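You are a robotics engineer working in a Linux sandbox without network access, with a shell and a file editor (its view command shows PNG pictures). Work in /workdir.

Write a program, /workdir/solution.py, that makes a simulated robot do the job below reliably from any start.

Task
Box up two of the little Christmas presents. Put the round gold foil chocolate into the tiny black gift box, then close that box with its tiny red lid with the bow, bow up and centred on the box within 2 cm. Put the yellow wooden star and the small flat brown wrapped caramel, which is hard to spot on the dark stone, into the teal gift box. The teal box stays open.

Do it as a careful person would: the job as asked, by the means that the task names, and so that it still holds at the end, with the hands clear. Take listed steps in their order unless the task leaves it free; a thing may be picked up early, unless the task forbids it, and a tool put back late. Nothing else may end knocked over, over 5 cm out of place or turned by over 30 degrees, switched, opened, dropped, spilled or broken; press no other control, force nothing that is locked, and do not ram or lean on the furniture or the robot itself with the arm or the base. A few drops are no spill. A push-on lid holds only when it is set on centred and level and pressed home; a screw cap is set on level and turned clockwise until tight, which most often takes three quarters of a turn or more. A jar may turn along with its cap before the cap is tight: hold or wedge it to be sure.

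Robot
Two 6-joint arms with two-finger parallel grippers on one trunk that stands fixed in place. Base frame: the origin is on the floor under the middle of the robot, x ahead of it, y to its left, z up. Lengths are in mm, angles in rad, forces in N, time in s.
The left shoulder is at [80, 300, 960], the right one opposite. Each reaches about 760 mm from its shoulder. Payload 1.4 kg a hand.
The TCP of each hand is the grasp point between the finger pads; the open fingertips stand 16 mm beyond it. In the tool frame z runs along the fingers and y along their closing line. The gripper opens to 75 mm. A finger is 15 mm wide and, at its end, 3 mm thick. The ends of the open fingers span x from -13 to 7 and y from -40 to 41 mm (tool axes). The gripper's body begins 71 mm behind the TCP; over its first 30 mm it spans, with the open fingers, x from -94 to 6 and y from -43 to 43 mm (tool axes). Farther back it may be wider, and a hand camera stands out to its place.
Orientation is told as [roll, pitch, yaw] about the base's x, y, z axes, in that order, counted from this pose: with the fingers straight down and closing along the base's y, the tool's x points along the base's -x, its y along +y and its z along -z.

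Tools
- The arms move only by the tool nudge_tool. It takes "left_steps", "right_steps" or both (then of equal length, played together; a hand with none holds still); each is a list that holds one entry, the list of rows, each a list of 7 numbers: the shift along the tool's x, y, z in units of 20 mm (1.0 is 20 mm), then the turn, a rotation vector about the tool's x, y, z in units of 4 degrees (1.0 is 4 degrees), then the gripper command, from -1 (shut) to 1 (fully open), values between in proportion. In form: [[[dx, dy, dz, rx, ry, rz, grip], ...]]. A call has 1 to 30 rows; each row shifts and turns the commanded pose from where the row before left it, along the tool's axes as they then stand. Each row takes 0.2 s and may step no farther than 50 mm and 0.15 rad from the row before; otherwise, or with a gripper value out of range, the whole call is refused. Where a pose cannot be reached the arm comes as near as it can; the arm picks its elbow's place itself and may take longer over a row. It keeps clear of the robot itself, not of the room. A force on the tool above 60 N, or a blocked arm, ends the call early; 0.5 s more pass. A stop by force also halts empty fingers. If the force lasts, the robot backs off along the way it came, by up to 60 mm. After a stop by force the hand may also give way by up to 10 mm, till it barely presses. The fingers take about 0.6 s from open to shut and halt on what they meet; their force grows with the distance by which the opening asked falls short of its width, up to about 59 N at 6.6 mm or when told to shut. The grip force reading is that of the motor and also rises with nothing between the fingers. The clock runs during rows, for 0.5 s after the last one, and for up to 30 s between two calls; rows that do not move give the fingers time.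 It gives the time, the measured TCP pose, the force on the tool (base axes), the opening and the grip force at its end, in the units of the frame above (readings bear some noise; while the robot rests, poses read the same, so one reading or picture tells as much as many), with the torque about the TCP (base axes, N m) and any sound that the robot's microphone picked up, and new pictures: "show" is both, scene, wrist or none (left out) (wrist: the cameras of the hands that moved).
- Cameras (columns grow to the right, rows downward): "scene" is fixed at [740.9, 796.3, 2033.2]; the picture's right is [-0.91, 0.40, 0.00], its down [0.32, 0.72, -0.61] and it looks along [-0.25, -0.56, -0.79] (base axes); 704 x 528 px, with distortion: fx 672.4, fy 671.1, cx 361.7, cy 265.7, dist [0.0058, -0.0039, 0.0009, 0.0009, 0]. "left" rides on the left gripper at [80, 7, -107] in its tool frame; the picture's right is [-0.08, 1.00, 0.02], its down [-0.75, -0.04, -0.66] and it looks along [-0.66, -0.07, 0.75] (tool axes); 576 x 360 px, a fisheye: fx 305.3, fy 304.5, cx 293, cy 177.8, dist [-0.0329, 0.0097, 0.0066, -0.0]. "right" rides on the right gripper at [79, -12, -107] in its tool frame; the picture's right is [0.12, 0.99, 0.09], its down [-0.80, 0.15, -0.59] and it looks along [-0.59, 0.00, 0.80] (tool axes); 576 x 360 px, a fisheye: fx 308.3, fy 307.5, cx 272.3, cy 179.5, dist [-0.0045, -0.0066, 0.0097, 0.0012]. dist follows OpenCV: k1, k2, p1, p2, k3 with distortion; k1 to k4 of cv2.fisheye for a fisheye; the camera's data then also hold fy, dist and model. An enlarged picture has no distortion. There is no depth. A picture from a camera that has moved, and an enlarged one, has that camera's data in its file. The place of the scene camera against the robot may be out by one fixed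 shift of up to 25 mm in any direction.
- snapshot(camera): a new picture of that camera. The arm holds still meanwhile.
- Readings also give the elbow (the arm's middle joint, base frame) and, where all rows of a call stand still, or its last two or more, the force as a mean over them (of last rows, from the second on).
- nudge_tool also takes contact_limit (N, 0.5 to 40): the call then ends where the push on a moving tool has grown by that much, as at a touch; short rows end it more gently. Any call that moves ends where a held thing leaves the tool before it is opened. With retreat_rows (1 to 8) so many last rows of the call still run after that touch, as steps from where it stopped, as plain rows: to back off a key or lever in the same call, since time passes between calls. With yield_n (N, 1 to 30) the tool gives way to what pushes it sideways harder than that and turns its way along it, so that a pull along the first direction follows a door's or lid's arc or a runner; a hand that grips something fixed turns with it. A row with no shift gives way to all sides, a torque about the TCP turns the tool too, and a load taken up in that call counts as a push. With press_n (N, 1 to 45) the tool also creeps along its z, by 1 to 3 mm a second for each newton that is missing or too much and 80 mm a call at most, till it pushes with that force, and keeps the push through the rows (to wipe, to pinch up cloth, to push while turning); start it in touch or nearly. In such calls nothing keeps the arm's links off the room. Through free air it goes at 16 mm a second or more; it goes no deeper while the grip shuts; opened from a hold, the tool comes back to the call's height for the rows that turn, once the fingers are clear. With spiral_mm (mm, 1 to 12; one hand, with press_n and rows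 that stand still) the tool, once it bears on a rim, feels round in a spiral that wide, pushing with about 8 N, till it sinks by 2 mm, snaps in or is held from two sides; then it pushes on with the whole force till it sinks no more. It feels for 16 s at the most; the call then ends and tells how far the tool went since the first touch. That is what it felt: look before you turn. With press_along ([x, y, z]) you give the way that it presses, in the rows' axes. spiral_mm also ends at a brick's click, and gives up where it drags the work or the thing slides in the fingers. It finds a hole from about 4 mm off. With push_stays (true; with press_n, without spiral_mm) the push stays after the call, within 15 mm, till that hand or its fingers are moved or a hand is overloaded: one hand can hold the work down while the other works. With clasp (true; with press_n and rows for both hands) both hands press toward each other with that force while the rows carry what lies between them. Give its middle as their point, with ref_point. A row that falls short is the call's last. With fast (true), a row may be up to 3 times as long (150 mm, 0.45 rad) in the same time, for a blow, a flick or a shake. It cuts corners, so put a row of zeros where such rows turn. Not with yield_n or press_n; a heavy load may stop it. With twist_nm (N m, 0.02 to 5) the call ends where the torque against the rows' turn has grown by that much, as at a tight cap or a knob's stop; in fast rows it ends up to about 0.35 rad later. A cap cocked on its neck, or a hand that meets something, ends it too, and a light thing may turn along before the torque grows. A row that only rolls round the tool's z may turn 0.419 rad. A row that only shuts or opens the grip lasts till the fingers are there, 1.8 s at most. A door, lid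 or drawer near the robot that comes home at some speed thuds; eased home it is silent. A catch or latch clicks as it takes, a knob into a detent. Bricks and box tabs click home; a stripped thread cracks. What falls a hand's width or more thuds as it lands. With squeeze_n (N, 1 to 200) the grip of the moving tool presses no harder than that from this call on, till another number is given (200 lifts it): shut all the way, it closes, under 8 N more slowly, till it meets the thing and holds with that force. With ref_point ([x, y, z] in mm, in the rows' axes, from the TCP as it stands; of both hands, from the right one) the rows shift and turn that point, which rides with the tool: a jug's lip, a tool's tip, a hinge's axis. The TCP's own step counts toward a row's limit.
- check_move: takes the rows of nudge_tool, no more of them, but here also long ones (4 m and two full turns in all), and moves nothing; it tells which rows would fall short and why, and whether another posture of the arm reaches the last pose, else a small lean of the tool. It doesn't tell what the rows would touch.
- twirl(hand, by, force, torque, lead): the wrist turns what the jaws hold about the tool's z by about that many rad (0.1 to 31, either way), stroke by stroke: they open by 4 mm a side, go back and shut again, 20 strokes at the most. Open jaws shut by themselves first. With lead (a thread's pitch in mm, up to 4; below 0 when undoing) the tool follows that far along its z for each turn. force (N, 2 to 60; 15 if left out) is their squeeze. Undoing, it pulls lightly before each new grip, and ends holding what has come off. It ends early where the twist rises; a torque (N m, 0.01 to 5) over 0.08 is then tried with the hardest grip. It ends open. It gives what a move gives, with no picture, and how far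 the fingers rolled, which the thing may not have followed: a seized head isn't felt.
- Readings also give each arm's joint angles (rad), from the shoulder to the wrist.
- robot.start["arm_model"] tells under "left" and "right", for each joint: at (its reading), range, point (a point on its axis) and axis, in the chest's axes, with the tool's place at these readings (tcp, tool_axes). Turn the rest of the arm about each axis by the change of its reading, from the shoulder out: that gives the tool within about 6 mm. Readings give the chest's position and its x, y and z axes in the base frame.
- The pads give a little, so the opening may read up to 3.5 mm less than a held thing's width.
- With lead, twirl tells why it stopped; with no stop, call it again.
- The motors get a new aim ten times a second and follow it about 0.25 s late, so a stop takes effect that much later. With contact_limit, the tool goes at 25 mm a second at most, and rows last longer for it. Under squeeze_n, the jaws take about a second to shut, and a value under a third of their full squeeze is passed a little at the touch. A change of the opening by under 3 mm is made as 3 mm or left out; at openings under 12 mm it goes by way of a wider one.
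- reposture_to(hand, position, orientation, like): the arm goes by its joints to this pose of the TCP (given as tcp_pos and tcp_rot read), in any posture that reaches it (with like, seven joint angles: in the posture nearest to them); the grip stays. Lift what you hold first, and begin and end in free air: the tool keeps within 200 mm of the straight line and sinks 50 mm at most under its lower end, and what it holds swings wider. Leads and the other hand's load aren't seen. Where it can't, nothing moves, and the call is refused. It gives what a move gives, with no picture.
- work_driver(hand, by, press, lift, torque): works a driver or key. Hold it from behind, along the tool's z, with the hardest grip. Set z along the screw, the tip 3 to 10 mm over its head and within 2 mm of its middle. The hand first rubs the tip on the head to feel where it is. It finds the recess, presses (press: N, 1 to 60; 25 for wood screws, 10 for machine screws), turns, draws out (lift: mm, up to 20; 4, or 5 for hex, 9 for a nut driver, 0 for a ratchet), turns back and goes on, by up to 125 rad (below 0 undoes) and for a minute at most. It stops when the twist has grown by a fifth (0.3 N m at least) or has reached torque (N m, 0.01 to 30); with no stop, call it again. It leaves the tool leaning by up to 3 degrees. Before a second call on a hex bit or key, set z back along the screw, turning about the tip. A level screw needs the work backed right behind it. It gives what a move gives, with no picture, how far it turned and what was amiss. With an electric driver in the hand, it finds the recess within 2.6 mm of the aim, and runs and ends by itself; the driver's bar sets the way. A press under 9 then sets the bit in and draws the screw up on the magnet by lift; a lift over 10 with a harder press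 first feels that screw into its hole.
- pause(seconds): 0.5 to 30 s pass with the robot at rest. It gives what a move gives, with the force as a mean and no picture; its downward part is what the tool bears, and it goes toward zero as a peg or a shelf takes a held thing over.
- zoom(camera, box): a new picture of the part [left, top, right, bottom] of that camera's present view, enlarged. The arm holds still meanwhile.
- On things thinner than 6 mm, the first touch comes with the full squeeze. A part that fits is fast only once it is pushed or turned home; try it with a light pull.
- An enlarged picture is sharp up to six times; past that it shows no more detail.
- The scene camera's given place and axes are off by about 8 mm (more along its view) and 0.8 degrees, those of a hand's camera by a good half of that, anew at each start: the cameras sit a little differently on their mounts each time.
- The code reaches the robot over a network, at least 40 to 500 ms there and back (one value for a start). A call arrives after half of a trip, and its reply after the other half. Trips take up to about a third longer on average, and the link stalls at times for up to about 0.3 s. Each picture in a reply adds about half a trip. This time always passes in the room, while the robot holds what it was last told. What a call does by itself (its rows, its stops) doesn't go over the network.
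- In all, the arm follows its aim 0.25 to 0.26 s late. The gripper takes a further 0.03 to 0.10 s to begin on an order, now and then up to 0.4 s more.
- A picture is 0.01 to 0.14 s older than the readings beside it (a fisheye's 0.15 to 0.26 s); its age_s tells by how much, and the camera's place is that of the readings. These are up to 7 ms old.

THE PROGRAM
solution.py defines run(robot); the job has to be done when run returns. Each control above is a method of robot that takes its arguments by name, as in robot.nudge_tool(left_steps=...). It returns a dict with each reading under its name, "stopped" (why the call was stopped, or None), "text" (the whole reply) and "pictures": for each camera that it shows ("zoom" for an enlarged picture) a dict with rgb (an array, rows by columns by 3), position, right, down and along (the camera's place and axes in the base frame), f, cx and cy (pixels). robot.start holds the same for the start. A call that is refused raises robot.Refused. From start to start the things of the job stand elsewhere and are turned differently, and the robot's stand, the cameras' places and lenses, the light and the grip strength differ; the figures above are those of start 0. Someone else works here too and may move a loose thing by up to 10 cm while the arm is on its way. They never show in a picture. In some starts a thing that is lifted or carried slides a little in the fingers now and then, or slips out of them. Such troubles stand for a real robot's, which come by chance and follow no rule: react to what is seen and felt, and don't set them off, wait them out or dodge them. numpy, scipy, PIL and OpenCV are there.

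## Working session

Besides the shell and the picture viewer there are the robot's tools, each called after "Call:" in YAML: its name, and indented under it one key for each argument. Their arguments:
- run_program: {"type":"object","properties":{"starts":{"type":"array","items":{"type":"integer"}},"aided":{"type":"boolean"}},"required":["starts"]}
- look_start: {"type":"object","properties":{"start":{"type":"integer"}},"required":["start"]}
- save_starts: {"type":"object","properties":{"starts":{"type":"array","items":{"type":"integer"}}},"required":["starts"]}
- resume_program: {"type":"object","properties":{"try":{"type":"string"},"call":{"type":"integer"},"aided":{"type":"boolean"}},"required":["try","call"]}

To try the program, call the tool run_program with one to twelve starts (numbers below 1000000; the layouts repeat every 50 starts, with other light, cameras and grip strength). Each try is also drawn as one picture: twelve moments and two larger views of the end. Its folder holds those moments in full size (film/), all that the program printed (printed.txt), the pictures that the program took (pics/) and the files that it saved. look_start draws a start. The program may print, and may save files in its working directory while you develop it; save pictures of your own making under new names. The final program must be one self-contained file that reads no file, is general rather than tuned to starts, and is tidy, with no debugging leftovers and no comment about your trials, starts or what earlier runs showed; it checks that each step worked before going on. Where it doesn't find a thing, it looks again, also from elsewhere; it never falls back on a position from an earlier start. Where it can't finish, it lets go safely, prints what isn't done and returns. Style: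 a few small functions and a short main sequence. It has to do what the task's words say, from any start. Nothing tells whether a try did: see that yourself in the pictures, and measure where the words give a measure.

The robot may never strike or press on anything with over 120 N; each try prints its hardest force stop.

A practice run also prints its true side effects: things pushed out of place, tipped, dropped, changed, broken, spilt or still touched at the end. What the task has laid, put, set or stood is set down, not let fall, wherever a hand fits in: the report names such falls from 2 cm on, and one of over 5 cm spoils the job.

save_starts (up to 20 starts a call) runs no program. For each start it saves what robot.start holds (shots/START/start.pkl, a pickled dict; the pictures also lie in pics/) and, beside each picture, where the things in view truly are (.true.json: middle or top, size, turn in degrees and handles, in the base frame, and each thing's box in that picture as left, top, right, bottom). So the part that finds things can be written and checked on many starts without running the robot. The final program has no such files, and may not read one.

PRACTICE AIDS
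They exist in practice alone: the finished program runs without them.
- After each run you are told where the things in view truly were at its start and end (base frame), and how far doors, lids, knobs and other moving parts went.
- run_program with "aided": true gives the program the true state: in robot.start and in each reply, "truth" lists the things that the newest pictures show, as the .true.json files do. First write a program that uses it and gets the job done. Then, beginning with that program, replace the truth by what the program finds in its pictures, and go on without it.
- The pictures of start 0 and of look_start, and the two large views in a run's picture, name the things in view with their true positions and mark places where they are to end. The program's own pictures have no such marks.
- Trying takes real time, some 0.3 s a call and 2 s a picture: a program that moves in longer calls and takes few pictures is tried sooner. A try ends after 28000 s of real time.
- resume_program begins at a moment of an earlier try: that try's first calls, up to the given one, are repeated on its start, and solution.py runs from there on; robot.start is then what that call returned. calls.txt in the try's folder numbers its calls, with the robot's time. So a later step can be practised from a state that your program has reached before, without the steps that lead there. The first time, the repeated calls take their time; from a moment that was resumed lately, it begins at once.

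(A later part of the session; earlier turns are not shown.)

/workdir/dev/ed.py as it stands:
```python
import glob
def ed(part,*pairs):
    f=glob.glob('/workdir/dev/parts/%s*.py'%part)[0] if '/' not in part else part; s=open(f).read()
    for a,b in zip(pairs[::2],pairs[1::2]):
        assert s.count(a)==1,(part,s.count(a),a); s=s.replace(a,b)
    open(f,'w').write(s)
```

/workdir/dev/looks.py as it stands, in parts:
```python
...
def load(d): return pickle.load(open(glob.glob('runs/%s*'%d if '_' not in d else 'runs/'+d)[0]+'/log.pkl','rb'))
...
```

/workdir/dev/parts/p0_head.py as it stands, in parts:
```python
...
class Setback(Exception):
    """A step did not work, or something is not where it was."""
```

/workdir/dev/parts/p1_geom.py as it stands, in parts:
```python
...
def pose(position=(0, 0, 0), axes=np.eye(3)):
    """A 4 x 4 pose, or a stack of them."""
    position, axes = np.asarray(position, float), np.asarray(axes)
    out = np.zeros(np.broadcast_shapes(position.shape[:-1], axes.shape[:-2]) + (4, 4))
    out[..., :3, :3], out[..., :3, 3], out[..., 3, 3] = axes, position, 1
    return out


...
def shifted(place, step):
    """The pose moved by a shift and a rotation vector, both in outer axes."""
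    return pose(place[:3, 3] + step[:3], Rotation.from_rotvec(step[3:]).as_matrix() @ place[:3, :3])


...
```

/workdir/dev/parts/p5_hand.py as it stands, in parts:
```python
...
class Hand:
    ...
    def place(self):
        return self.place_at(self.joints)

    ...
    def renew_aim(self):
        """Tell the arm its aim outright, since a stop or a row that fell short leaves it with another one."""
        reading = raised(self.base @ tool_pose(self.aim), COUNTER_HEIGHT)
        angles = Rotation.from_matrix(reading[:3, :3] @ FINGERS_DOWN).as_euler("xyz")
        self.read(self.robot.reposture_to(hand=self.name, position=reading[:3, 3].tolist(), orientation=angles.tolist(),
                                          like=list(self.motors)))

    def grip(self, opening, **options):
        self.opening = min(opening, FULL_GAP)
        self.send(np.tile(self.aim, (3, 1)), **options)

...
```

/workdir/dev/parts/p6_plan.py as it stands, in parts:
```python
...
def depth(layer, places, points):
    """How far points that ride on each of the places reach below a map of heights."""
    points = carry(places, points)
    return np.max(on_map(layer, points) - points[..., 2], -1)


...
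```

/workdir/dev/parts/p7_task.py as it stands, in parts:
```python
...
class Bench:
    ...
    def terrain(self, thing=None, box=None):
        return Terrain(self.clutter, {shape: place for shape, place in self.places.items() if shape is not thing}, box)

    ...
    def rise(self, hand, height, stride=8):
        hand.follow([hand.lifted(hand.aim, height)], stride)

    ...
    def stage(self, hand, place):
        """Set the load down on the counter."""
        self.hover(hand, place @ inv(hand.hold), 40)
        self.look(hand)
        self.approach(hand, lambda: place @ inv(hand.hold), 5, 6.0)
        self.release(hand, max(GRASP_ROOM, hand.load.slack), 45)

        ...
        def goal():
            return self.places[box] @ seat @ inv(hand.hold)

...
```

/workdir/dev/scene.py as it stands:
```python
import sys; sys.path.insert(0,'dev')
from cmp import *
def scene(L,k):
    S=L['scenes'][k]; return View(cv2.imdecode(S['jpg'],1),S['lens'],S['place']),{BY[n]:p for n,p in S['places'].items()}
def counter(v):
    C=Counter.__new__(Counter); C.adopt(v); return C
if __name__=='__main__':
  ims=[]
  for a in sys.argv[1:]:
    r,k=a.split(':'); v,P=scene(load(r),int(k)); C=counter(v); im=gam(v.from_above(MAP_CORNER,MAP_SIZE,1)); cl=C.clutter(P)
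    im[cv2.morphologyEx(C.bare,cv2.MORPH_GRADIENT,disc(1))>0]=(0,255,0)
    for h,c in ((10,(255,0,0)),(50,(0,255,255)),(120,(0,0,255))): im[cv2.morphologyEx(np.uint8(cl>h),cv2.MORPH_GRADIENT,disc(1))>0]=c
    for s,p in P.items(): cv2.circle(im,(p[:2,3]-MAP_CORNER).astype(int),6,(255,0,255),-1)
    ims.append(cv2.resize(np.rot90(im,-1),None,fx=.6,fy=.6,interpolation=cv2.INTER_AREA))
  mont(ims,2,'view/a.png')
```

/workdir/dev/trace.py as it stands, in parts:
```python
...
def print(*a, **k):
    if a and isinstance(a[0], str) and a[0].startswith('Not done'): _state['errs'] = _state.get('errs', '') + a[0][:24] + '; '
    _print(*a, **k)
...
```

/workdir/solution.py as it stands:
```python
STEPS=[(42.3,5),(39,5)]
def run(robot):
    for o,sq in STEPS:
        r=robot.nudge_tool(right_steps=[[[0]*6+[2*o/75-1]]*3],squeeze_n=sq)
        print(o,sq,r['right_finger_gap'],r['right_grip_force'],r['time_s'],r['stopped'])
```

```bash
cd /workdir; cat > /tmp/exp.py <<'EOF'
import numpy as np
from scipy.spatial.transform import Rotation
def run(robot):
    for o,sq in STEPS:
        r=robot.nudge_tool(right_steps=[[[0]*6+[2*o/75-1]]*3],squeeze_n=sq)
        print(o,sq,r['right_finger_gap'],r['right_grip_force'],r['time_s'],r['stopped'])
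    R=Rotation.from_euler('xyz',r['right_tcp_rot']).as_matrix()@np.diag([-1,1,-1])
    up=R.T@np.array([0,0,1.])
    for n,d in ((10,1),(8,5)):
        r=robot.nudge_tool(right_steps=[[list(up*d/20)+[0]*3+[2*o/75-1]]*n],show='wrist')
        print(r['right_finger_gap'],r['right_grip_force'],r['right_tcp_pos'],r['stopped'])
EOF
(echo "STEPS=[(42.3,3),(39,3)]"; cat /tmp/exp.py) > solution.py; grep -n "grip\b\|grip " runs/036_start101/printed.txt | head -40; for r in runs/03[456]_*; do grep -A3 "grip 49.0\|grip 63.0" $r/printed.txt | grep grip | awk '{printf "%s>%s f%s  ", $2,$5,$7} END{print ""}' | cut -c1-200; done
```

```text
25:    grip 0.0 -> gap 22.3 force 11.4 [673.9 -316.9 17.4 y173 t52]
39:    grip 27.3 -> gap 27.3 force 0.1 [565.9 -86.5 30.7 y-158 t52]
71:    grip 49.0 -> gap 50.2 force 0.1 [674.3 -467.2 17.9 y143 t54]
72:    grip 45.5 -> gap 44.3 force 0.0 [674.3 -466.9 17.8 y143 t54]
73:    grip 42.3 -> gap 42.8 force 0.0 [674.4 -467.0 18.0 y143 t54]
74:    grip 39.0 -> gap 38.8 force 0.5 [674.1 -466.3 17.5 y143 t54]
86:    grip 58.8 -> gap 58.6 force 0.0 [538.8 -231.4 19.1 y133 t55]
105:    grip 63.0 -> gap 63.5 force 0.1 [540.5 -239.3 18.9 y-132 t41]
106:    grip 59.5 -> gap 59.8 force 0.1 [541.3 -238.9 19.2 y-132 t41]
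107:    grip 56.3 -> gap 57.4 force 0.5 [541.4 -239.4 19.2 y-132 t41]
108:    grip 53.0 -> gap 51.1 force 0.8 [541.4 -239.2 19.4 y-132 t41]
127:    grip 73.6 -> gap 73.2 force 0.1 [566.8 -85.7 46.2 y-158 t42]
146:    grip 0.0 -> gap 43.7 force 20.6 [558.1 285.0 19.2 y129 t46]
158:    grip 48.7 -> gap 48.7 force 0.0 [680.9 96.5 52.4 y159 t61]
175:    grip 0.0 -> gap 28.5 force 12.5 [486.9 104.2 17.4 y-145 t54]
187:    grip 33.2 -> gap 33.2 force 0.1 [658.4 104.2 49.5 y164 t54]
49.0>49.6 f0.1  45.5>44.0 f0.4  42.3>42.2 f0.5  39.0>36.6 f6.0  
49.0>52.6 f3.4  45.5>45.4 f0.1  42.3>42.5 f0.9  39.0>38.9 f1.3  
63.0>63.5 f0.1  59.5>59.5 f0.1  56.3>56.6 f0.7  53.0>53.4 f1.6  
63.0>63.5 f0.0  59.5>60.6 f0.0  56.3>56.3 f0.9  53.0>52.5 f0.9  
49.0>48.6 f0.1  45.5>44.5 f0.0  42.3>41.7 f0.6  39.0>37.7 f0.7  49.0>49.1 f0.1  
49.0>49.3 f0.2  45.5>46.2 f0.0  42.3>40.8 f1.1  39.0>37.4 f3.7  
63.0>64.2 f0.0  59.5>60.2 f0.0  56.3>56.4 f0.7  53.0>52.7 f3.7  
63.0>63.0 f0.1  59.5>59.8 f0.0  56.3>55.9 f0.2  53.0>52.1 f1.0  63.0>62.6 f0.0  59.5>59.4 f0.0  56.3>56.7 f0.3  53.0>52.7 f1.3  
49.0>50.2 f0.0  45.5>46.2 f0.0  42.3>40.9 f1.7  39.0>37.5 f5.0  63.0>63.1 f0.1  59.5>60.1 f0.1  56.3>54.8 f1.2  53.0>52.7 f10.6  
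63.0>63.6 f0.0  59.5>60.5 f0.0  56.3>55.2 f0.2  53.0>53.5 f0.2  63.0>64.1 f0.0  59.5>59.9 f0.2  56.3>56.0 f0.4  53.0>52.1 f0.3  
49.0>49.6 f0.0  45.5>46.6 f0.1  42.3>41.1 f0.5  39.0>39.4 f0.6  
63.0>63.1 f0.0  59.5>60.0 f0.0  56.3>54.6 f0.3  53.0>53.2 f0.3  49.0>50.3 f0.0  45.5>44.4 f0.0  42.3>41.5 f0.1  39.0>37.6 f0.5  
63.0>63.1 f0.1  59.5>59.1 f0.1  56.3>56.1 f0.6  53.0>53.3 f0.4  49.0>48.6 f0.0  45.5>45.6 f0.1  42.3>41.6 f0.4  39.0>39.1 f0.6  
63.0>64.4 f0.1  59.5>58.1 f0.4  56.3>56.9 f11.1  53.0>52.6 f2.0  
49.0>49.3 f0.0  45.5>46.2 f0.0  42.3>40.8 f0.4  39.0>39.1 f0.4  
63.0>63.7 f0.1  59.5>59.8 f0.1  56.3>55.9 f0.9  53.0>53.3 f1.8  
49.0>50.3 f0.4  45.5>44.7 f0.1  42.3>40.8 f0.9  39.0>38.9 f0.4  49.0>49.0 f0.0  
63.0>61.2 f0.0  59.5>58.4 f0.8  56.3>56.3 f0.2  53.0>51.4 f0.6  
49.0>50.2 f0.1  45.5>44.3 f0.1  42.3>41.9 f0.2  39.0>39.4 f0.7  49.0>49.6 f0.0  45.5>46.8 f0.0  42.3>40.9 f0.7  39.0>39.1 f1.4  
63.0>63.7 f0.0  59.5>60.7 f0.1  56.3>55.4 f0.7  53.0>52.8 f0.2  
63.0>61.6 f0.0  59.5>58.4 f0.0  56.3>55.6 f0.7  53.0>51.8 f0.9  
49.0>49.9 f0.1  45.5>44.0 f0.2  42.3>42.2 f0.3  39.0>36.7 f0.5  63.0>63.6 f0.1  59.5>60.5 f0.1  56.3>55.0 f0.3  53.0>53.0 f0.2  
49.0>50.0 f0.1  45.5>46.0 f0.1  42.3>42.2 f0.5  39.0>39.2 f0.1  63.0>64.0 f0.0  59.5>60.0 f0.0  56.3>54.8 f0.3  53.0>53.0 f0.4  49.0>49.0 f0.1  
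49.0>50.2 f0.1  45.5>46.1 f0.1  42.3>41.0 f1.6  39.0>39.4 f1.6  63.0>61.8 f0.2  59.5>58.9 f0.2  56.3>55.7 f0.1  53.0>53.4 f0.1  
49.0>50.2 f0.1  45.5>44.3 f0.0  42.3>42.8 f0.0  39.0>38.8 f0.5  63.0>63.5 f0.1  59.5>59.8 f0.1  56.3>57.4 f0.5  53.0>51.1 f0.8  
63.0>63.0 f0.0  59.5>60.0 f0.1  56.3>56.1 f0.0  53.0>52.2 f9.3  49.0>49.8 f0.1  45.5>46.8 f0.1  42.3>41.1 f0.2  39.0>37.2 f0.9  
63.0>64.1 f0.0  59.5>58.3 f0.0  56.3>55.4 f0.7  53.0>52.6 f0.8  49.0>47.5 f0.1  45.5>44.6 f0.0  42.3>40.7 f0.7  39.0>39.2 f1.3  
63.0>64.4 f0.0  59.5>58.4 f0.8  56.3>56.6 f0.4  53.0>53.4 f0.7  
63.0>61.4 f0.0  59.5>58.2 f0.0  56.3>55.4 f0.3  53.0>50.9 f2.2  63.0>63.7 f0.1  59.5>60.8 f0.0  56.3>55.0 f1.0  53.0>52.8 f1.5  
63.0>62.9 f0.1  59.5>60.0 f0.0  56.3>54.7 f2.5  53.0>53.5 f3.2  49.0>50.4 f0.0  45.5>44.4 f0.2  42.3>42.5 f0.0  39.0>39.1 f5.1  
49.0>49.2 f0.0  45.5>46.2 f0.1  42.3>41.0 f2.6  39.0>40.0 f3.6  
49.0>49.9 f0.1  45.5>44.2 f0.3  42.3>42.2 f0.2  39.0>36.5 f5.2  63.0>62.7 f0.1  59.5>59.5 f0.1  56.3>56.6 f0.3  53.0>52.8 f0.3  
63.0>63.6 f0.0  59.5>60.5 f0.1  56.3>55.0 f0.8  53.0>51.9 f1.0  49.0>50.3 f0.1  45.5>44.1 f0.3  42.3>42.5 f0.7  39.0>38.6 f0.9  
63.0>64.0 f0.2  59.5>58.0 f0.2  56.3>56.8 f0.2  53.0>51.6 f1.7  63.0>63.6 f0.0  59.5>58.0 f0.6  56.3>56.8 f0.4  53.0>53.0 f1.0  63.0>62.8 f0.0  59.5>59.6 f0.1  56.3>55.8 f0.6  53.0>52.8 f1.1  
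63.0>62.9 f0.1  59.5>59.9 f0.0  56.3>57.5 f0.4  53.0>52.7 f0.5  49.0>50.2 f0.0  45.5>44.3 f0.4  42.3>42.1 f0.4  39.0>38.9 f0.1  
63.0>63.1 f0.1  59.5>60.1 f0.0  56.3>56.0 f0.6  53.0>52.4 f0.3  
```

Call:
resume_program:
  try: "036_start101"
  call: 157

```text
start 101: the program ran to its end; ended at 289 s after 4 calls; force stops 0; side effects: ring box lid broken; ring box lid is still touched; picture: runs/041_start101/film.png
truly, at the start (base frame, mm): foil chocolate middle [714.0, -298.0, 925.0], turned -177.0 degrees; small gift box middle [603.0, -65.0, 930.0], turned 114.0 degrees; lid with a bow middle [659.0, -400.0, 926.0], turned -34.0 degrees; wooden star middle [569.0, 319.0, 924.0], turned 111.0 degrees; gift box middle [696.0, 118.0, 947.0], turned 14.0 degrees; wrapped caramel middle [525.0, 126.0, 926.0], turned -39.0 degrees; front packing tape middle [793.0, -362.0, 1001.0], turned -84.0 degrees; mug middle [738.0, 307.0, 965.0], turned -148.0 degrees; marker pen middle [831.0, -159.0, 925.0], turned -94.0 degrees
truly, at the end (base frame, mm): foil chocolate middle [605.0, -65.0, 929.0], turned -148.0 degrees; small gift box middle [603.0, -65.0, 930.0], turned 114.0 degrees; lid with a bow middle [712.0, -446.0, 966.0], turned -30.0 degrees; wooden star middle [569.0, 319.0, 924.0], turned 111.0 degrees; gift box middle [696.0, 118.0, 947.0], turned 14.0 degrees; wrapped caramel middle [525.0, 126.0, 926.0], turned -39.0 degrees; front packing tape middle [793.0, -362.0, 1001.0], turned -84.0 degrees; bottom packing tape middle [942.0, -347.0, 917.0], turned -84.0 degrees; brown parcel end middle [940.0, -319.0, 1001.0], turned -84.0 degrees; top packing tape middle [942.0, -347.0, 1086.0], turned -84.0 degrees; marker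 pen middle [831.0, -159.0, 925.0], turned -94.0 degrees; box lid middle [712.0, -764.0, 937.0], turned -69.0 degrees; marker cap middle [882.0, -164.0, 925.0], turned -94.0 degrees; big parcel middle [973.0, -645.0, 1001.0], turned -84.0 degrees; top kitchen chest drawer middle [774.0, -65.0, 784.0], slid to 0.0 (shut 0.0, open 585.0)
truly, parts that move: top kitchen chest drawer slides from 0 (shut) to 585 (open) mm: 0 at the start, 0 to 0 on the way, 0 at the end
42.3 3 42.8 0.3 281.8 None
39 3 39.4 0.1 283.7 stopped in row 3 (right hand): the held thing left the tool; the commanded pose is now the measured one
38.8 0.1 [708.8, -442.7, 938.6] None
38.8 0.4 [708.8, -443.1, 974.3] None
```

```bash
cd /workdir; (echo "STEPS=[(42.3,5)]"; cat /tmp/exp.py) > solution.py; ls runs/041_start101 runs/041_start101/pics
```

```text
runs/041_start101:
calls.txt
film
film.png
pics
printed.txt
solution.py

runs/041_start101/pics:
189_right.json
189_right.png
190_right.json
190_right.png
```

Call:
resume_program:
  try: "036_start101"
  call: 157

```text
start 101: the program ran to its end; ended at 288 s after 3 calls; force stops 0; side effects: ring box lid is still touched; picture: runs/042_start101/film.png
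truly, at the start (base frame, mm): foil chocolate middle [714.0, -298.0, 925.0], turned -177.0 degrees; small gift box middle [603.0, -65.0, 930.0], turned 114.0 degrees; lid with a bow middle [659.0, -400.0, 926.0], turned -34.0 degrees; wooden star middle [569.0, 319.0, 924.0], turned 111.0 degrees; gift box middle [696.0, 118.0, 947.0], turned 14.0 degrees; wrapped caramel middle [525.0, 126.0, 926.0], turned -39.0 degrees; front packing tape middle [793.0, -362.0, 1001.0], turned -84.0 degrees; mug middle [738.0, 307.0, 965.0], turned -148.0 degrees; marker pen middle [831.0, -159.0, 925.0], turned -94.0 degrees
truly, at the end (base frame, mm): foil chocolate middle [605.0, -65.0, 929.0], turned -148.0 degrees; small gift box middle [603.0, -65.0, 930.0], turned 114.0 degrees; lid with a bow middle [711.0, -446.0, 966.0], turned -31.0 degrees; wooden star middle [569.0, 319.0, 924.0], turned 111.0 degrees; gift box middle [696.0, 118.0, 947.0], turned 14.0 degrees; wrapped caramel middle [525.0, 126.0, 926.0], turned -39.0 degrees; front packing tape middle [793.0, -362.0, 1001.0], turned -84.0 degrees; bottom packing tape middle [942.0, -347.0, 917.0], turned -84.0 degrees; brown parcel end middle [940.0, -319.0, 1001.0], turned -84.0 degrees; top packing tape middle [942.0, -347.0, 1086.0], turned -84.0 degrees; marker pen middle [831.0, -159.0, 925.0], turned -94.0 degrees; box lid middle [712.0, -764.0, 937.0], turned -69.0 degrees; marker cap middle [882.0, -164.0, 925.0], turned -94.0 degrees; big parcel middle [973.0, -645.0, 1001.0], turned -84.0 degrees; top kitchen chest drawer middle [774.0, -65.0, 784.0], slid to 0.0 (shut 0.0, open 585.0)
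truly, parts that move: top kitchen chest drawer slides from 0 (shut) to 585 (open) mm: 0 at the start, 0 to 0 on the way, 0 at the end
42.3 5 42.8 0.3 281.8 None
42.8 0.1 [709.0, -441.3, 941.9] None
42.8 0.0 [707.9, -441.2, 973.6] None
```

```bash
cd /workdir; python3 -c "
import cv2,numpy as np,glob
a=[cv2.imread(sorted(glob.glob(f'runs/{r}_start101/pics/*.png'))[-1])[120:360,130:430] for r in ('041','042')]
cv2.imwrite('view/a.png',cv2.resize(np.hstack(a),None,fx=2.4,fy=2.4,interpolation=cv2.INTER_CUBIC))"
```

```text
(no output)
```

View /workdir/view/a.png

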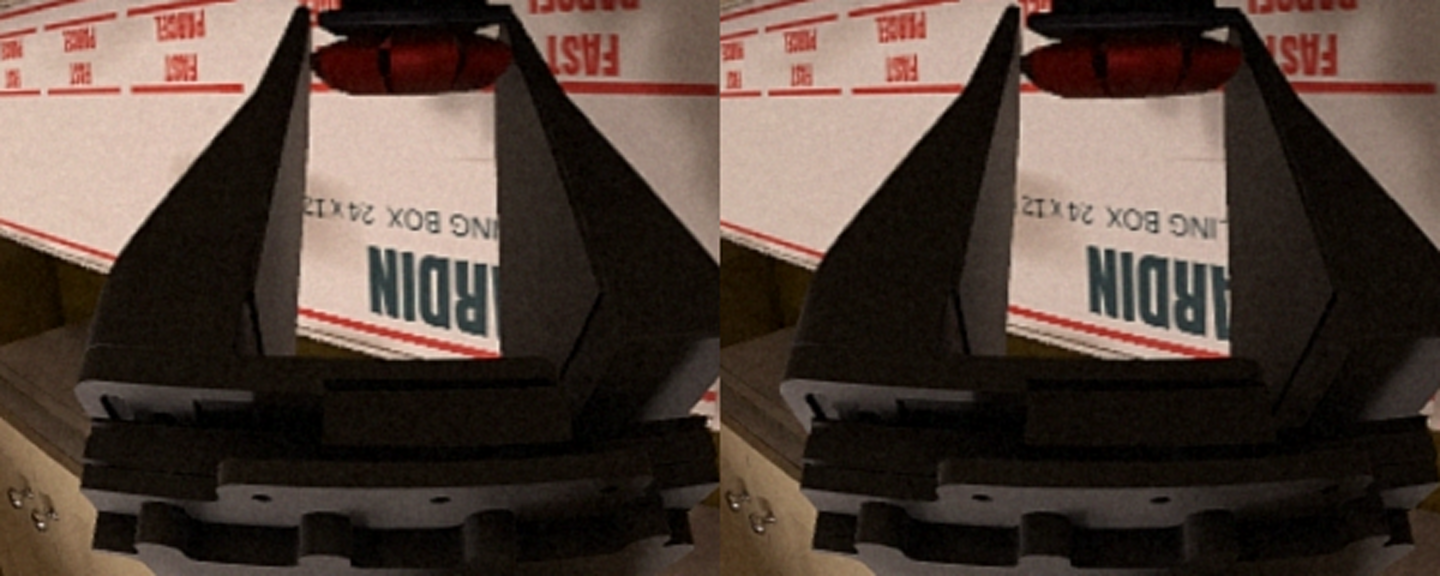

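```bash
cd /workdir; (echo "STEPS=[(0,1.5)]"; cat /tmp/exp.py) > solution.py
```

```text
(no output)
```

Call:
resume_program:
  try: "036_start101"
  call: 157

```text
start 101: the program ran to its end; ended at 288 s after 3 calls; force stops 0; side effects: ring box lid is still touched; picture: runs/043_start101/film.png
truly, at the start (base frame, mm): foil chocolate middle [714.0, -298.0, 925.0], turned -177.0 degrees; small gift box middle [603.0, -65.0, 930.0], turned 114.0 degrees; lid with a bow middle [659.0, -400.0, 926.0], turned -34.0 degrees; wooden star middle [569.0, 319.0, 924.0], turned 111.0 degrees; gift box middle [696.0, 118.0, 947.0], turned 14.0 degrees; wrapped caramel middle [525.0, 126.0, 926.0], turned -39.0 degrees; front packing tape middle [793.0, -362.0, 1001.0], turned -84.0 degrees; mug middle [738.0, 307.0, 965.0], turned -148.0 degrees; marker pen middle [831.0, -159.0, 925.0], turned -94.0 degrees
truly, at the end (base frame, mm): foil chocolate middle [605.0, -65.0, 929.0], turned -148.0 degrees; small gift box middle [603.0, -65.0, 930.0], turned 114.0 degrees; lid with a bow middle [711.0, -446.0, 967.0], turned -30.0 degrees; wooden star middle [569.0, 319.0, 924.0], turned 111.0 degrees; gift box middle [696.0, 118.0, 947.0], turned 14.0 degrees; wrapped caramel middle [525.0, 126.0, 926.0], turned -39.0 degrees; front packing tape middle [793.0, -362.0, 1001.0], turned -84.0 degrees; bottom packing tape middle [942.0, -347.0, 917.0], turned -84.0 degrees; brown parcel end middle [940.0, -319.0, 1001.0], turned -84.0 degrees; top packing tape middle [942.0, -347.0, 1086.0], turned -84.0 degrees; marker pen middle [831.0, -159.0, 925.0], turned -94.0 degrees; box lid middle [712.0, -764.0, 937.0], turned -69.0 degrees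; marker cap middle [882.0, -164.0, 925.0], turned -94.0 degrees; big parcel middle [973.0, -645.0, 1001.0], turned -84.0 degrees; top kitchen chest drawer middle [774.0, -65.0, 784.0], slid to 0.0 (shut 0.0, open 585.0)
truly, parts that move: top kitchen chest drawer slides from 0 (shut) to 585 (open) mm: 0 at the start, 0 to 0 on the way, 0 at the end
0 1.5 38.8 1.2 282.0 None
38.8 1.0 [709.6, -441.3, 941.6] None
38.8 1.2 [707.8, -441.3, 974.8] None
```

```bash
cd /workdir; (echo "STEPS=[(59,3),(0,3)]"; cat /tmp/exp.py) > solution.py
```

```text
(no output)
```

Call:
resume_program:
  try: "036_start101"
  call: 157

```text
start 101: the program ran to its end; ended at 291 s after 4 calls; force stops 0; side effects: ring box lid is still touched; picture: runs/044_start101/film.png
truly, at the start (base frame, mm): foil chocolate middle [714.0, -298.0, 925.0], turned -177.0 degrees; small gift box middle [603.0, -65.0, 930.0], turned 114.0 degrees; lid with a bow middle [659.0, -400.0, 926.0], turned -34.0 degrees; wooden star middle [569.0, 319.0, 924.0], turned 111.0 degrees; gift box middle [696.0, 118.0, 947.0], turned 14.0 degrees; wrapped caramel middle [525.0, 126.0, 926.0], turned -39.0 degrees; front packing tape middle [793.0, -362.0, 1001.0], turned -84.0 degrees; mug middle [738.0, 307.0, 965.0], turned -148.0 degrees; marker pen middle [831.0, -159.0, 925.0], turned -94.0 degrees
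truly, at the end (base frame, mm): foil chocolate middle [605.0, -65.0, 929.0], turned -148.0 degrees; small gift box middle [603.0, -65.0, 930.0], turned 114.0 degrees; lid with a bow middle [710.0, -444.0, 953.0], turned -31.0 degrees; wooden star middle [569.0, 319.0, 924.0], turned 111.0 degrees; gift box middle [696.0, 118.0, 947.0], turned 14.0 degrees; wrapped caramel middle [525.0, 126.0, 926.0], turned -39.0 degrees; front packing tape middle [793.0, -362.0, 1001.0], turned -84.0 degrees; bottom packing tape middle [942.0, -347.0, 917.0], turned -84.0 degrees; brown parcel end middle [940.0, -319.0, 1001.0], turned -84.0 degrees; top packing tape middle [942.0, -347.0, 1086.0], turned -84.0 degrees; marker pen middle [831.0, -159.0, 925.0], turned -94.0 degrees; box lid middle [712.0, -764.0, 937.0], turned -69.0 degrees; marker cap middle [882.0, -164.0, 925.0], turned -94.0 degrees; big parcel middle [973.0, -645.0, 1001.0], turned -84.0 degrees; top kitchen chest drawer middle [774.0, -65.0, 784.0], slid to 0.0 (shut 0.0, open 585.0)
truly, parts that move: top kitchen chest drawer slides from 0 (shut) to 585 (open) mm: 0 at the start, 0 to 0 on the way, 0 at the end
59 3 59.2 0.0 282.6 None
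0 3 37.8 8.5 285.1 None
34.4 3.2 [707.6, -440.5, 938.4] None
34.4 3.5 [706.3, -440.5, 961.5] None
```

```bash
cd /workdir; grep -n "star" runs/036_start118/printed.txt | cut -c1-170 | head -30; python3 - <<'EOF'
import pickle,numpy as np
np.set_printoptions(suppress=True,precision=1)
L=pickle.load(open('runs/036_start118/log.pkl','rb'))
for i,l in enumerate(L['looks']):
    if l['load']=='star': print(i,l['n'],l['tag'],l['hand'],l['gap'],l['place'][:3,3],l['hold'][:3,3])
print([s['n'] for s in L['scenes']])
EOF
```

```text
9:    search star (([635.3 -315.8 0.0 y65 t0] 0.822) ([635.4 -315.8 0.0 y66 t0] 0.822))
14:  stock teal box[710.2 277.2 0.0 y60 t0] star[635.3 -315.8 0.0 y65 t0] lid[527.1 276.6 0.0 y179 t0] black box[514.5 -24.6 0.0 y74 t0] chocolate[606.0 111.4 0.0 y5 t0] 
41:    search star (([635.4 -315.8 0.0 y65 t0] 0.823) ([635.4 -315.9 0.0 y66 t0] 0.822))
47:  stock teal box[710.2 277.2 0.0 y60 t0] star[635.4 -315.8 0.0 y65 t0] lid[535.4 217.3 0.0 y3 t0] black box[514.5 -24.6 0.0 y74 t0] chocolate[604.7 111.2 0.0 y7 t0] ca
72:    search star (([635.4 -315.9 0.0 y66 t0] 0.823) ([635.4 -315.9 0.0 y66 t0] 0.822))
77:  stock teal box[710.4 277.1 0.0 y60 t0] star[635.4 -315.9 0.0 y66 t0] lid[535.4 217.0 0.0 y2 t0] black box[514.5 -24.5 0.0 y73 t0] chocolate*[514.9 -24.4 0.0 y28 t0] 
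110:    search star (([635.4 -315.9 0.0 y66 t0] 0.823) ([635.4 -315.8 0.0 y66 t0] 0.822))
114:  stock teal box[710.2 277.2 0.0 y60 t0] star[635.4 -315.9 0.0 y66 t0] lid*[515.8 -23.7 27.0 y82 t0] black box[515.2 -24.4 0.0 y74 t0] chocolate*[514.9 -24.4 0.0 y28 
115:    plan_move (left right) . . star teal box . -> (right [-10.5 32.3 19.8 y108 t35] 44 [545.0 -130.0 0.0 y85 t0])
116:#197 pick . right star [-10.5 32.3 19.8 y108 t35] 44
118:    confirm star () wrist 0.79
121:    confirm star () wrist 0.76
135:    search star (([544.9 -130.4 0.0 y12 t0] 0.826) ([630.8 -517.5 0.0 y2 t0] 0.296))
140:  stock teal box[710.3 277.1 0.0 y60 t0] star[544.9 -130.4 0.0 y12 t0] lid*[515.4 -23.4 27.0 y79 t0] black box[515.2 -24.4 0.0 y74 t0] chocolate*[514.9 -24.4 0.0 y28 
141:    plan_move (left right) . . star teal box . -> (left [-11.0 33.8 18.3 y108 t50] 44 [540.0 300.0 0.0 y17 t0])
142:#237 pick . left star [-11.0 33.8 18.3 y108 t50] 44
144:    confirm star () wrist 0.45
147:    confirm star 0.912 wrist 0.14
180:    search star (([548.0 -110.0 0.0 y49 t0] 0.367) ([556.7 -120.3 0.0 y16 t0] 0.302))
222:    search star (([548.4 -109.3 0.0 y48 t0] 0.385) ([630.2 -516.2 0.0 y4 t0] 0.3))
228:#366 look_around . star
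230:    search star (([627.5 603.5 0.0 y21 t0] 0.212) ([629.0 597.6 0.0 y12 t0] 0.206))
232:    search star (([818.9 -161.6 0.0 y15 t0] 0.239) ([819.7 -161.2 0.0 y16 t0] 0.23))
234:    search star (([650.3 -633.9 0.0 y41 t0] 0.423) ([661.5 -632.9 0.0 y56 t0] 0.372))
236:    search star (([650.4 -585.7 0.0 y24 t0] 0.353) ([633.1 -552.1 0.0 y27 t0] 0.342))
238:    search star (([558.7 -106.4 0.0 y38 t0] 0.423) ([558.6 -106.4 0.0 y38 t0] 0.422))
240:    search star (([805.3 -161.9 0.0 y55 t0] 0.183) ([816.4 -161.8 0.0 y55 t0] 0.176))
241:SETBACK #384 the star is nowhere to be seen
242:Setback: the star is nowhere to be seen
246:    search star (([551.5 -106.8 0.0 y48 t0] 0.391) ([630.7 -517.4 0.0 y2 t0] 0.295))
45 212 touch_down right 43.8 [ 601.2 -311.1   46.3] [-17.8   0.   35.5]
46 214 stage right 43.8 [ 510.7 -138.3   51.9] [-17.8   0.   35.5]
47 216 stage right 43.8 [ 510.5 -137.9   50.9] [-17.8   0.   35.5]
48 218 stage right 43.8 [ 510.8 -138.2   34.3] [-17.8   0.   35.5]
53 254 touch_down left 43.8 [ 526.6 -100.1   40.5] [-9.7  0.  38.1]
54 257 stage left 15.4 [521.9 326.8  56.1] [-9.7  0.  38.1]
55 259 stage left 15.4 [521.7 327.3  55.7] [-9.7  0.  38.1]
56 261 stage left 15.4 [525.9 327.6  55.6] [-9.7  0.  38.1]
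57 276 stage left 15.4 [ 560.7 -105.6   51.1] [-9.7  0.  38.1]
58 278 stage left 15.4 [ 541.9 -111.8   50.7] [-9.7  0.  38.1]
59 292 stage left 15.4 [ 524.  -104.7   53.6] [-9.7  0.  38.1]
60 294 stage left 15.4 [ 523.6 -105.3   53.1] [-9.7  0.  38.1]
61 296 stage left 15.4 [ 523.4 -106.3   51.8] [-9.7  0.  38.1]
62 298 stage left 15.4 [ 525.1 -107.1   51.4] [-9.7  0.  38.1]
104 504 touch_down right 37.8 [ 514.4 -127.1   45.5] [ 2.4  0.  39.8]
105 506 stage right 37.8 [584.9  82.3  67.2] [ 2.4  0.  39.8]
106 508 stage right 37.8 [586.4  83.7  47.9] [ 2.4  0.  39.8]
107 510 stage right 37.8 [587.8  84.7  42.8] [ 2.4  0.  39.8]
[59, 112, 152, 197, 237, 315, 366, 395, 424, 453, 482, 531, 577]
```

```bash
cd /workdir; cat dev/raw.py; python3 dev/raw.py 036_start118 52 53 54 56 58 62; sed -n 141,182p runs/036_start118/printed.txt | cut -c1-200
```

```text
import sys; sys.path.insert(0,'dev')
from scene import *
L=load(sys.argv[1])
ims=[cv2.resize(gam(cv2.imdecode(L['looks'][int(i)]['jpg'],1)),None,fx=.6,fy=.6,interpolation=cv2.INTER_AREA) for i in sys.argv[2:]]
mont(ims,3,'view/a.png')
    plan_move (left right) . . star teal box . -> (left [-11.0 33.8 18.3 y108 t50] 44 [540.0 300.0 0.0 y17 t0])
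#237 pick . left star [-11.0 33.8 18.3 y108 t50] 44
      look49 [526.5 -94.6 79.5 y118 t54] reg 22 [-0.5  0.5 -0.4]
    confirm star () wrist 0.45
      look50 [528.6 -101.4 59.0 y117 t54] reg 16 [ 0.6 -0.  -0. ]
      look51 [528.1 -101.5 43.6 y118 t53] reg 16 [0.2 0.3 0.1]
    confirm star 0.912 wrist 0.14
#245 touch_down . left [527.4 -99.5 18.3 y120 t50]
      look52 [527.5 -99.5 16.8 y119 t50] reg NONE
    grip 0.0 -> gap 43.8 force 21.2 [527.5 -99.5 16.9 y119 t50]
      look53 [526.6 -100.1 40.5 y118 t52] reg 18 [-0.9 -0.7 -0.8]
#254 stage . left [540.0 300.0 0.0 y17 t0]
      look54 [521.9 326.8 56.1 y118 t53] reg 102 [-0.9 -2.2  0.7]
      look55 [521.7 327.3 55.7 y118 t53] reg 96 [-0.  -0.4  0.3]
      look56 [525.9 327.6 55.6 y117 t55] reg 96 [-0.1  0.8  0.4]
#261 touch_down . left [519.6 329.1 16.8 y124 t50]
SETBACK #263 the left arm stopped: it falls short
Setback: the left arm stopped: it falls short
#263 recover .
#263 set_aside . left
    search teal box (([710.3 277.2 0.0 y60 t0] 0.775) ([710.4 277.2 0.0 y-30 t0] 0.774))
#274 stage . left [545.2 -130.3 0.0 y12 t0]
      look57 [560.7 -105.6 51.1 y119 t60] reg NONE
      look58 [541.9 -111.8 50.7 y117 t57] reg NONE
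SETBACK #279 the left arm stopped: it falls short
Setback: the left arm stopped: it falls short
#279 set_aside . left
    search teal box (([651.5 -517.1 0.0 y32 t0] 0.166) ([778.1 -46.7 0.0 y38 t0] 0.145))
#290 stage . left [545.2 -130.3 0.0 y12 t0]
      look59 [524.0 -104.7 53.6 y118 t53] reg 34 [ 3.2 -2.4  0.1]
      look60 [523.6 -105.3 53.1 y117 t54] reg 28 [-0.  -1.6 -0.4]
      look61 [523.4 -106.3 51.8 y117 t55] reg 25 [-0.8 -1.8  0.9]
      look62 [525.1 -107.1 51.4 y117 t55] reg 26 [ 0.5 -2.4  1.2]
SETBACK #299 the left arm stopped: it falls short
Setback: the left arm stopped: it falls short
SETBACK #300 the left arm stopped: stopped in row 1 (left hand): the force on the tool passed its limit at 65 N (the readings are from after the stop); the commanded pose is now the measured one
Setback: the left arm stopped: stopped in row 1 (left hand): the force on the tool passed its limit at 65 N (the readings are from after the stop); the commanded pose is now the measured one
#304 take_stock .
    search teal box (([710.3 277.2 0.0 y60 t0] 0.773) ([674.7 214.0 0.0 y62 t0] 0.219))
    search star (([548.0 -110.0 0.0 y49 t0] 0.367) ([556.7 -120.3 0.0 y16 t0] 0.302))
      area [ 0.2 -1.2] 0
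    search lid (([523.7 8.7 0.0 y85 t0] 0.579) ([526.8 -16.2 0.0 y80 t0] 0.196))
```

View /workdir/view/a.png

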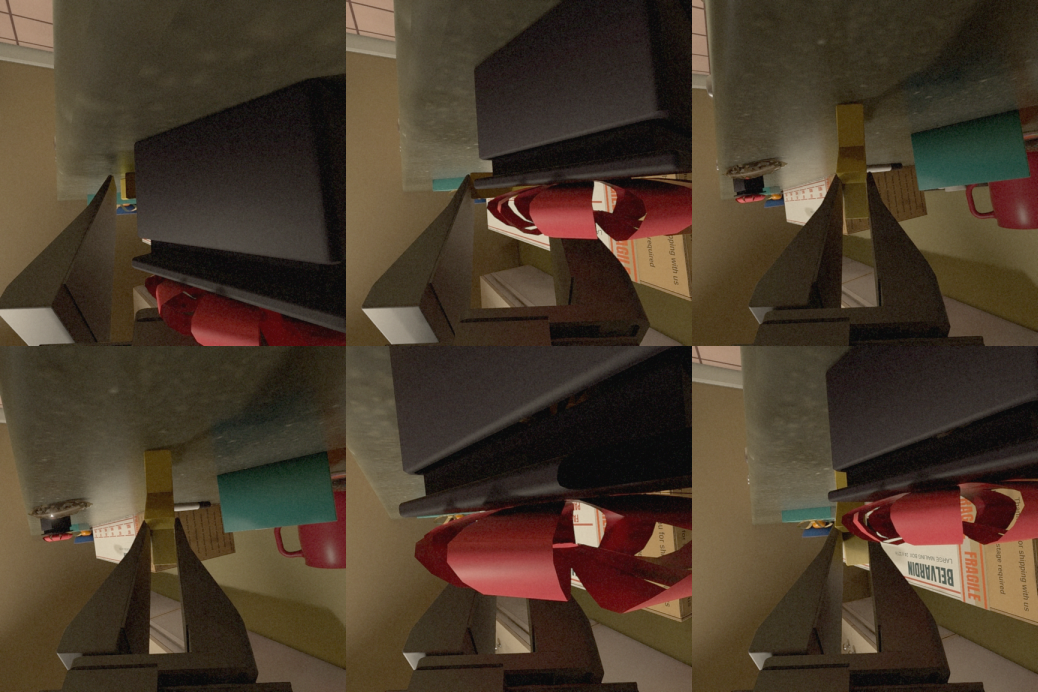

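```bash
cd /workdir; cat > solution.py <<'EOF'
def run(robot):
    r=robot.start
    print(r['left_tcp_pos'],r['left_ft_force'])
    r=robot.reposture_to(hand='left',position=r['left_tcp_pos'],orientation=r['left_tcp_rot'],like=r['left_joint angles'])
    print(r['left_tcp_pos'],r['left_ft_force'],r['stopped'])
EOF
sed -n 260,266p runs/036_start118/calls.txt | cut -c1-150
```

```text
260 394.6 s nudge_tool
261 394.9 s zoom
262 396.9 s nudge_tool
263 398.6 s nudge_tool
264 398.9 s zoom
265 399.2 s zoom
266 399.6 s zoom
```

Call:
resume_program:
  try: "036_start118"
  call: 263

```text
start 118: the program ran to its end; ended at 400 s after 1 calls; force stops 0; side effects: present star is still touched; picture: runs/045_start118/film.png
truly, at the start (base frame, mm): foil chocolate middle [616.0, 96.0, 923.0], turned -103.0 degrees; small gift box middle [524.0, -42.0, 928.0], turned 74.0 degrees; lid with a bow middle [536.0, 260.0, 924.0], turned 177.0 degrees; wooden star middle [648.0, -329.0, 923.0], turned -24.0 degrees; gift box middle [718.0, 260.0, 946.0], turned 150.0 degrees; wrapped caramel middle [516.0, 91.0, 924.0], turned 157.0 degrees; box lid middle [632.0, -557.0, 936.0], turned -147.0 degrees; front packing tape middle [763.0, -233.0, 1000.0], turned -88.0 degrees; mug middle [784.0, 373.0, 964.0], turned -88.0 degrees; teaspoon middle [846.0, 205.0, 920.0], turned -154.0 degrees; top kitchen chest drawer middle [764.0, 65.0, 782.0], slid to 0.0 (shut 0.0, open 585.0)
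truly, at the end (base frame, mm): foil chocolate middle [525.0, -42.0, 927.0], turned -79.0 degrees; small gift box middle [524.0, -42.0, 928.0], turned 74.0 degrees; lid with a bow middle [524.0, -42.0, 951.0], turned -105.0 degrees; wooden star middle [553.0, 290.0, 943.0], turned -55.0 degrees; gift box middle [718.0, 260.0, 946.0], turned 150.0 degrees; wrapped caramel middle [516.0, 91.0, 924.0], turned 157.0 degrees; mug middle [784.0, 373.0, 964.0], turned -88.0 degrees; teaspoon middle [846.0, 205.0, 920.0], turned -154.0 degrees; top kitchen chest drawer middle [764.0, 65.0, 782.0], slid to 0.0 (shut 0.0, open 585.0); ribbon middle [919.0, 335.0, 916.0]; fruit coaster middle [922.0, 241.0, 916.0], turned -44.0 degrees; plastic cup middle [786.0, 609.0, 813.0], turned -137.0 degrees; marker pen middle [814.0, -33.0, 923.0], turned -98.0 degrees
truly, parts that move: top kitchen chest drawer slides from 0 (shut) to 585 (open) mm: 0 at the start, 0 to 0 on the way, 0 at the end; second kitchen chest drawer slides from 0 (shut) to 585 (open) mm: 0 at the start, 0 to 0 on the way, 0 at the end
[541.3, 304.5, 959.1] [-0.8, 2.4, 15.8]
[542.2, 303.3, 962.1] [-3.9, -1.1, 0.5] None
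```

```bash
cd /workdir; cp -r dev/parts dev/parts_v036; python3 - <<'EOF'
import sys; sys.path.insert(0,'dev')
from ed import ed
ed('p2',"    closing: tuple = ()    # for a soft thing, the steps by which the fingers close, counted from its width\n",
        "    give: float = 0.0      # how much narrower it gets under that squeeze\n",
        "squeeze=5, closing=(5, 1.5, -1.7, -5), slack=20)","squeeze=1.6, give=5, slack=20)")
ed('p5',"        self.opening, self.load, self.hold = FULL_GAP, None, pose()\n",
        "        self.opening, self.load, self.hold, self.held_gap = FULL_GAP, None, pose(), 0.0\n",
"""so the camera decides
                raise""","""so the camera decides
                self.renew_aim()
                raise""")
ed('p7',"""        for step in thing.closing or [-width]:
            hand.grip(width + step, squeeze_n=thing.squeeze)
        self.rise(hand, 10, stride=1)    # frees fingertips that drag on the counter
        first_gap = hand.gap
        if abs(first_gap - width) > 9:
""","""        hand.grip(0, squeeze_n=thing.squeeze)
        self.rise(hand, 10, stride=1)    # frees fingertips that drag on the counter
        hand.held_gap = hand.gap
        if abs(hand.gap + thing.give - width) > 9:
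""","if hand.gap < first_gap - 0.15 and","if hand.gap < hand.held_gap - 0.15 and",
"""            raise Setback(f"the {thing.name} has left the fingers")
""","""            raise Setback(f"the {thing.name} has left the fingers")
        if hand.gap < hand.held_gap - 20:    # set down aslant and from higher up, it lies flat again
            ahead = np.cross(hand.place[:3, 1], (0, 0, 1))
            aslant = shifted(hand.place, np.r_[0, 0, 0.75 * thing.radius, 0.5 * ahead])
            hand.hold, hand.held_gap = inv(aslant) @ hand.place @ hand.hold, hand.gap
            raise Setback(f"the {thing.name} has turned on edge in the fingers")
""",
"""            if above <= 10 and miss < tolerance:
""","""            if above <= 10 and (hand.place - goal())[2, 3] > gate + above + 22:
                raise Setback(f"something is in the way of the {hand.name} hand")
            if above <= 10 and miss < tolerance:
""",
"""        costs[0] = np.inf if depth(terrain.tight, origin, thing.skin) > 1 else -1
        self.stage(hand, places[costs.argmin()])
""","""        costs[0] = np.inf if depth(terrain.tight, origin, thing.skin) > 1 else min(costs[0], 10)
        costs += norm((places - hand.place @ hand.hold)[:, :2, 3], axis=1) / 10
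        self.stage(hand, places[costs.argmin()])
""",
"Put the load back where it came from, or on another place that is still free.","Put the load back where it came from, or on a nearer place that is still free.")
EOF
grep -n "stock\|SETBACK\|look_around" runs/036_start121/printed.txt | cut -c1-230; cat dev/scene.py
```

```text
7:#45 take_stock .
14:  stock teal box[599.2 20.7 0.0 y80 t0] star[500.1 -339.4 0.0 y52 t0] black box[627.5 -287.5 0.0 y38 t0] chocolate[426.0 -296.1 0.0 y4 t0] caramel[461.0 -44.3 0.0 y34 t0]
37:#84 take_stock .
44:  stock teal box[599.2 20.7 0.0 y80 t0] star[500.0 -339.2 0.0 y52 t0] black box[627.4 -289.2 0.0 y40 t0] chocolate*[625.0 -289.7 0.0 y37 t0] caramel[463.7 -41.9 0.0 y33 t0]
45:#93 look_around . lid
58:SETBACK #111 the lid is nowhere to be seen
61:#111 take_stock .
68:  stock teal box[599.2 20.7 0.0 y80 t0] star[500.1 -339.4 0.0 y52 t0] black box[627.6 -288.9 0.0 y41 t0] chocolate*[625.0 -289.7 0.0 y37 t0] caramel[464.1 -41.7 0.0 y33 t0]
69:#120 look_around . lid
82:SETBACK #138 the lid is nowhere to be seen
85:#138 take_stock .
92:  stock teal box[599.2 20.8 0.0 y80 t0] star[500.1 -339.2 0.0 y52 t0] lid[430.1 225.1 0.0 y16 t0] black box[627.4 -289.1 0.0 y41 t0] chocolate*[625.0 -289.7 0.0 y37 t0] caramel[464.2 -41.8 0.0 y33 t0]
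118:#179 take_stock .
125:  stock teal box[599.1 20.7 0.0 y80 t0] star[500.0 -339.3 0.0 y52 t0] lid[439.5 44.1 0.0 y-77 t0] black box[627.4 -289.2 0.0 y41 t0] chocolate*[625.0 -289.7 0.0 y37 t0] caramel[463.7 -41.9 0.0 y33 t0]
156:#221 take_stock .
162:  stock teal box[599.2 20.7 0.0 y80 t0] star[500.0 -339.3 0.0 y52 t0] lid*[625.9 -291.5 27.0 y-144 t0] black box[627.2 -289.8 0.0 y40 t0] chocolate*[625.0 -289.7 0.0 y37 t0] caramel[464.3 -41.6 0.0 y33 t0]
174:SETBACK #246 the star has left the fingers
178:#250 take_stock .
185:  stock teal box[599.2 20.6 0.0 y80 t0] star[508.9 -343.8 0.0 y48 t0] lid*[625.5 -292.0 27.0 y-142 t0] black box[627.5 -289.4 0.0 y40 t0] chocolate*[625.0 -289.7 0.0 y37 t0] caramel[460.9 -44.5 0.0 y34 t0]
197:SETBACK #272 the star is creeping out of the fingers
210:#297 take_stock .
217:  stock teal box[599.2 20.7 0.0 y80 t0] star[510.1 -343.4 0.0 y47 t0] lid*[625.8 -291.8 27.0 y-141 t0] black box[627.5 -289.2 0.0 y40 t0] chocolate*[625.0 -289.7 0.0 y37 t0] caramel[463.2 -42.5 0.0 y34 t0]
241:#338 take_stock .
247:  stock teal box[597.5 19.4 0.0 y81 t0] star*[594.3 18.5 0.0 y139 t0] lid*[625.9 -291.5 27.0 y-141 t0] black box[627.2 -289.7 0.0 y40 t0] chocolate*[625.0 -289.7 0.0 y37 t0] caramel[462.7 -43.1 0.0 y34 t0]
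270:#379 take_stock .
276:  stock teal box[597.5 19.4 0.0 y81 t0] star*[594.3 18.5 0.0 y139 t0] lid*[625.9 -291.7 27.0 y-141 t0] black box[627.3 -289.5 0.0 y40 t0] chocolate*[625.0 -289.7 0.0 y37 t0] caramel*[597.4 18.9 0.0 y36 t0]
import sys; sys.path.insert(0,'dev')
from cmp import *
def scene(L,k):
    S=L['scenes'][k]; return View(cv2.imdecode(S['jpg'],1),S['lens'],S['place']),{BY[n]:p for n,p in S['places'].items()}
def counter(v):
    C=Counter.__new__(Counter); C.adopt(v); return C
if __name__=='__main__':
  ims=[]
  for a in sys.argv[1:]:
    r,k=a.split(':'); v,P=scene(load(r),int(k)); C=counter(v); im=gam(v.from_above(MAP_CORNER,MAP_SIZE,1)); cl=C.clutter(P)
    im[cv2.morphologyEx(C.bare,cv2.MORPH_GRADIENT,disc(1))>0]=(0,255,0)
    for h,c in ((10,(255,0,0)),(50,(0,255,255)),(120,(0,0,255))): im[cv2.morphologyEx(np.uint8(cl>h),cv2.MORPH_GRADIENT,disc(1))>0]=c
    for s,p in P.items(): cv2.circle(im,(p[:2,3]-MAP_CORNER).astype(int),6,(255,0,255),-1)
    ims.append(cv2.resize(np.rot90(im,-1),None,fx=.6,fy=.6,interpolation=cv2.INTER_AREA))
  mont(ims,2,'view/a.png')
```

```bash
cd /workdir; python3 dev/scene.py 036_start121:0 036_start121:3
```

```text
(no output)
```

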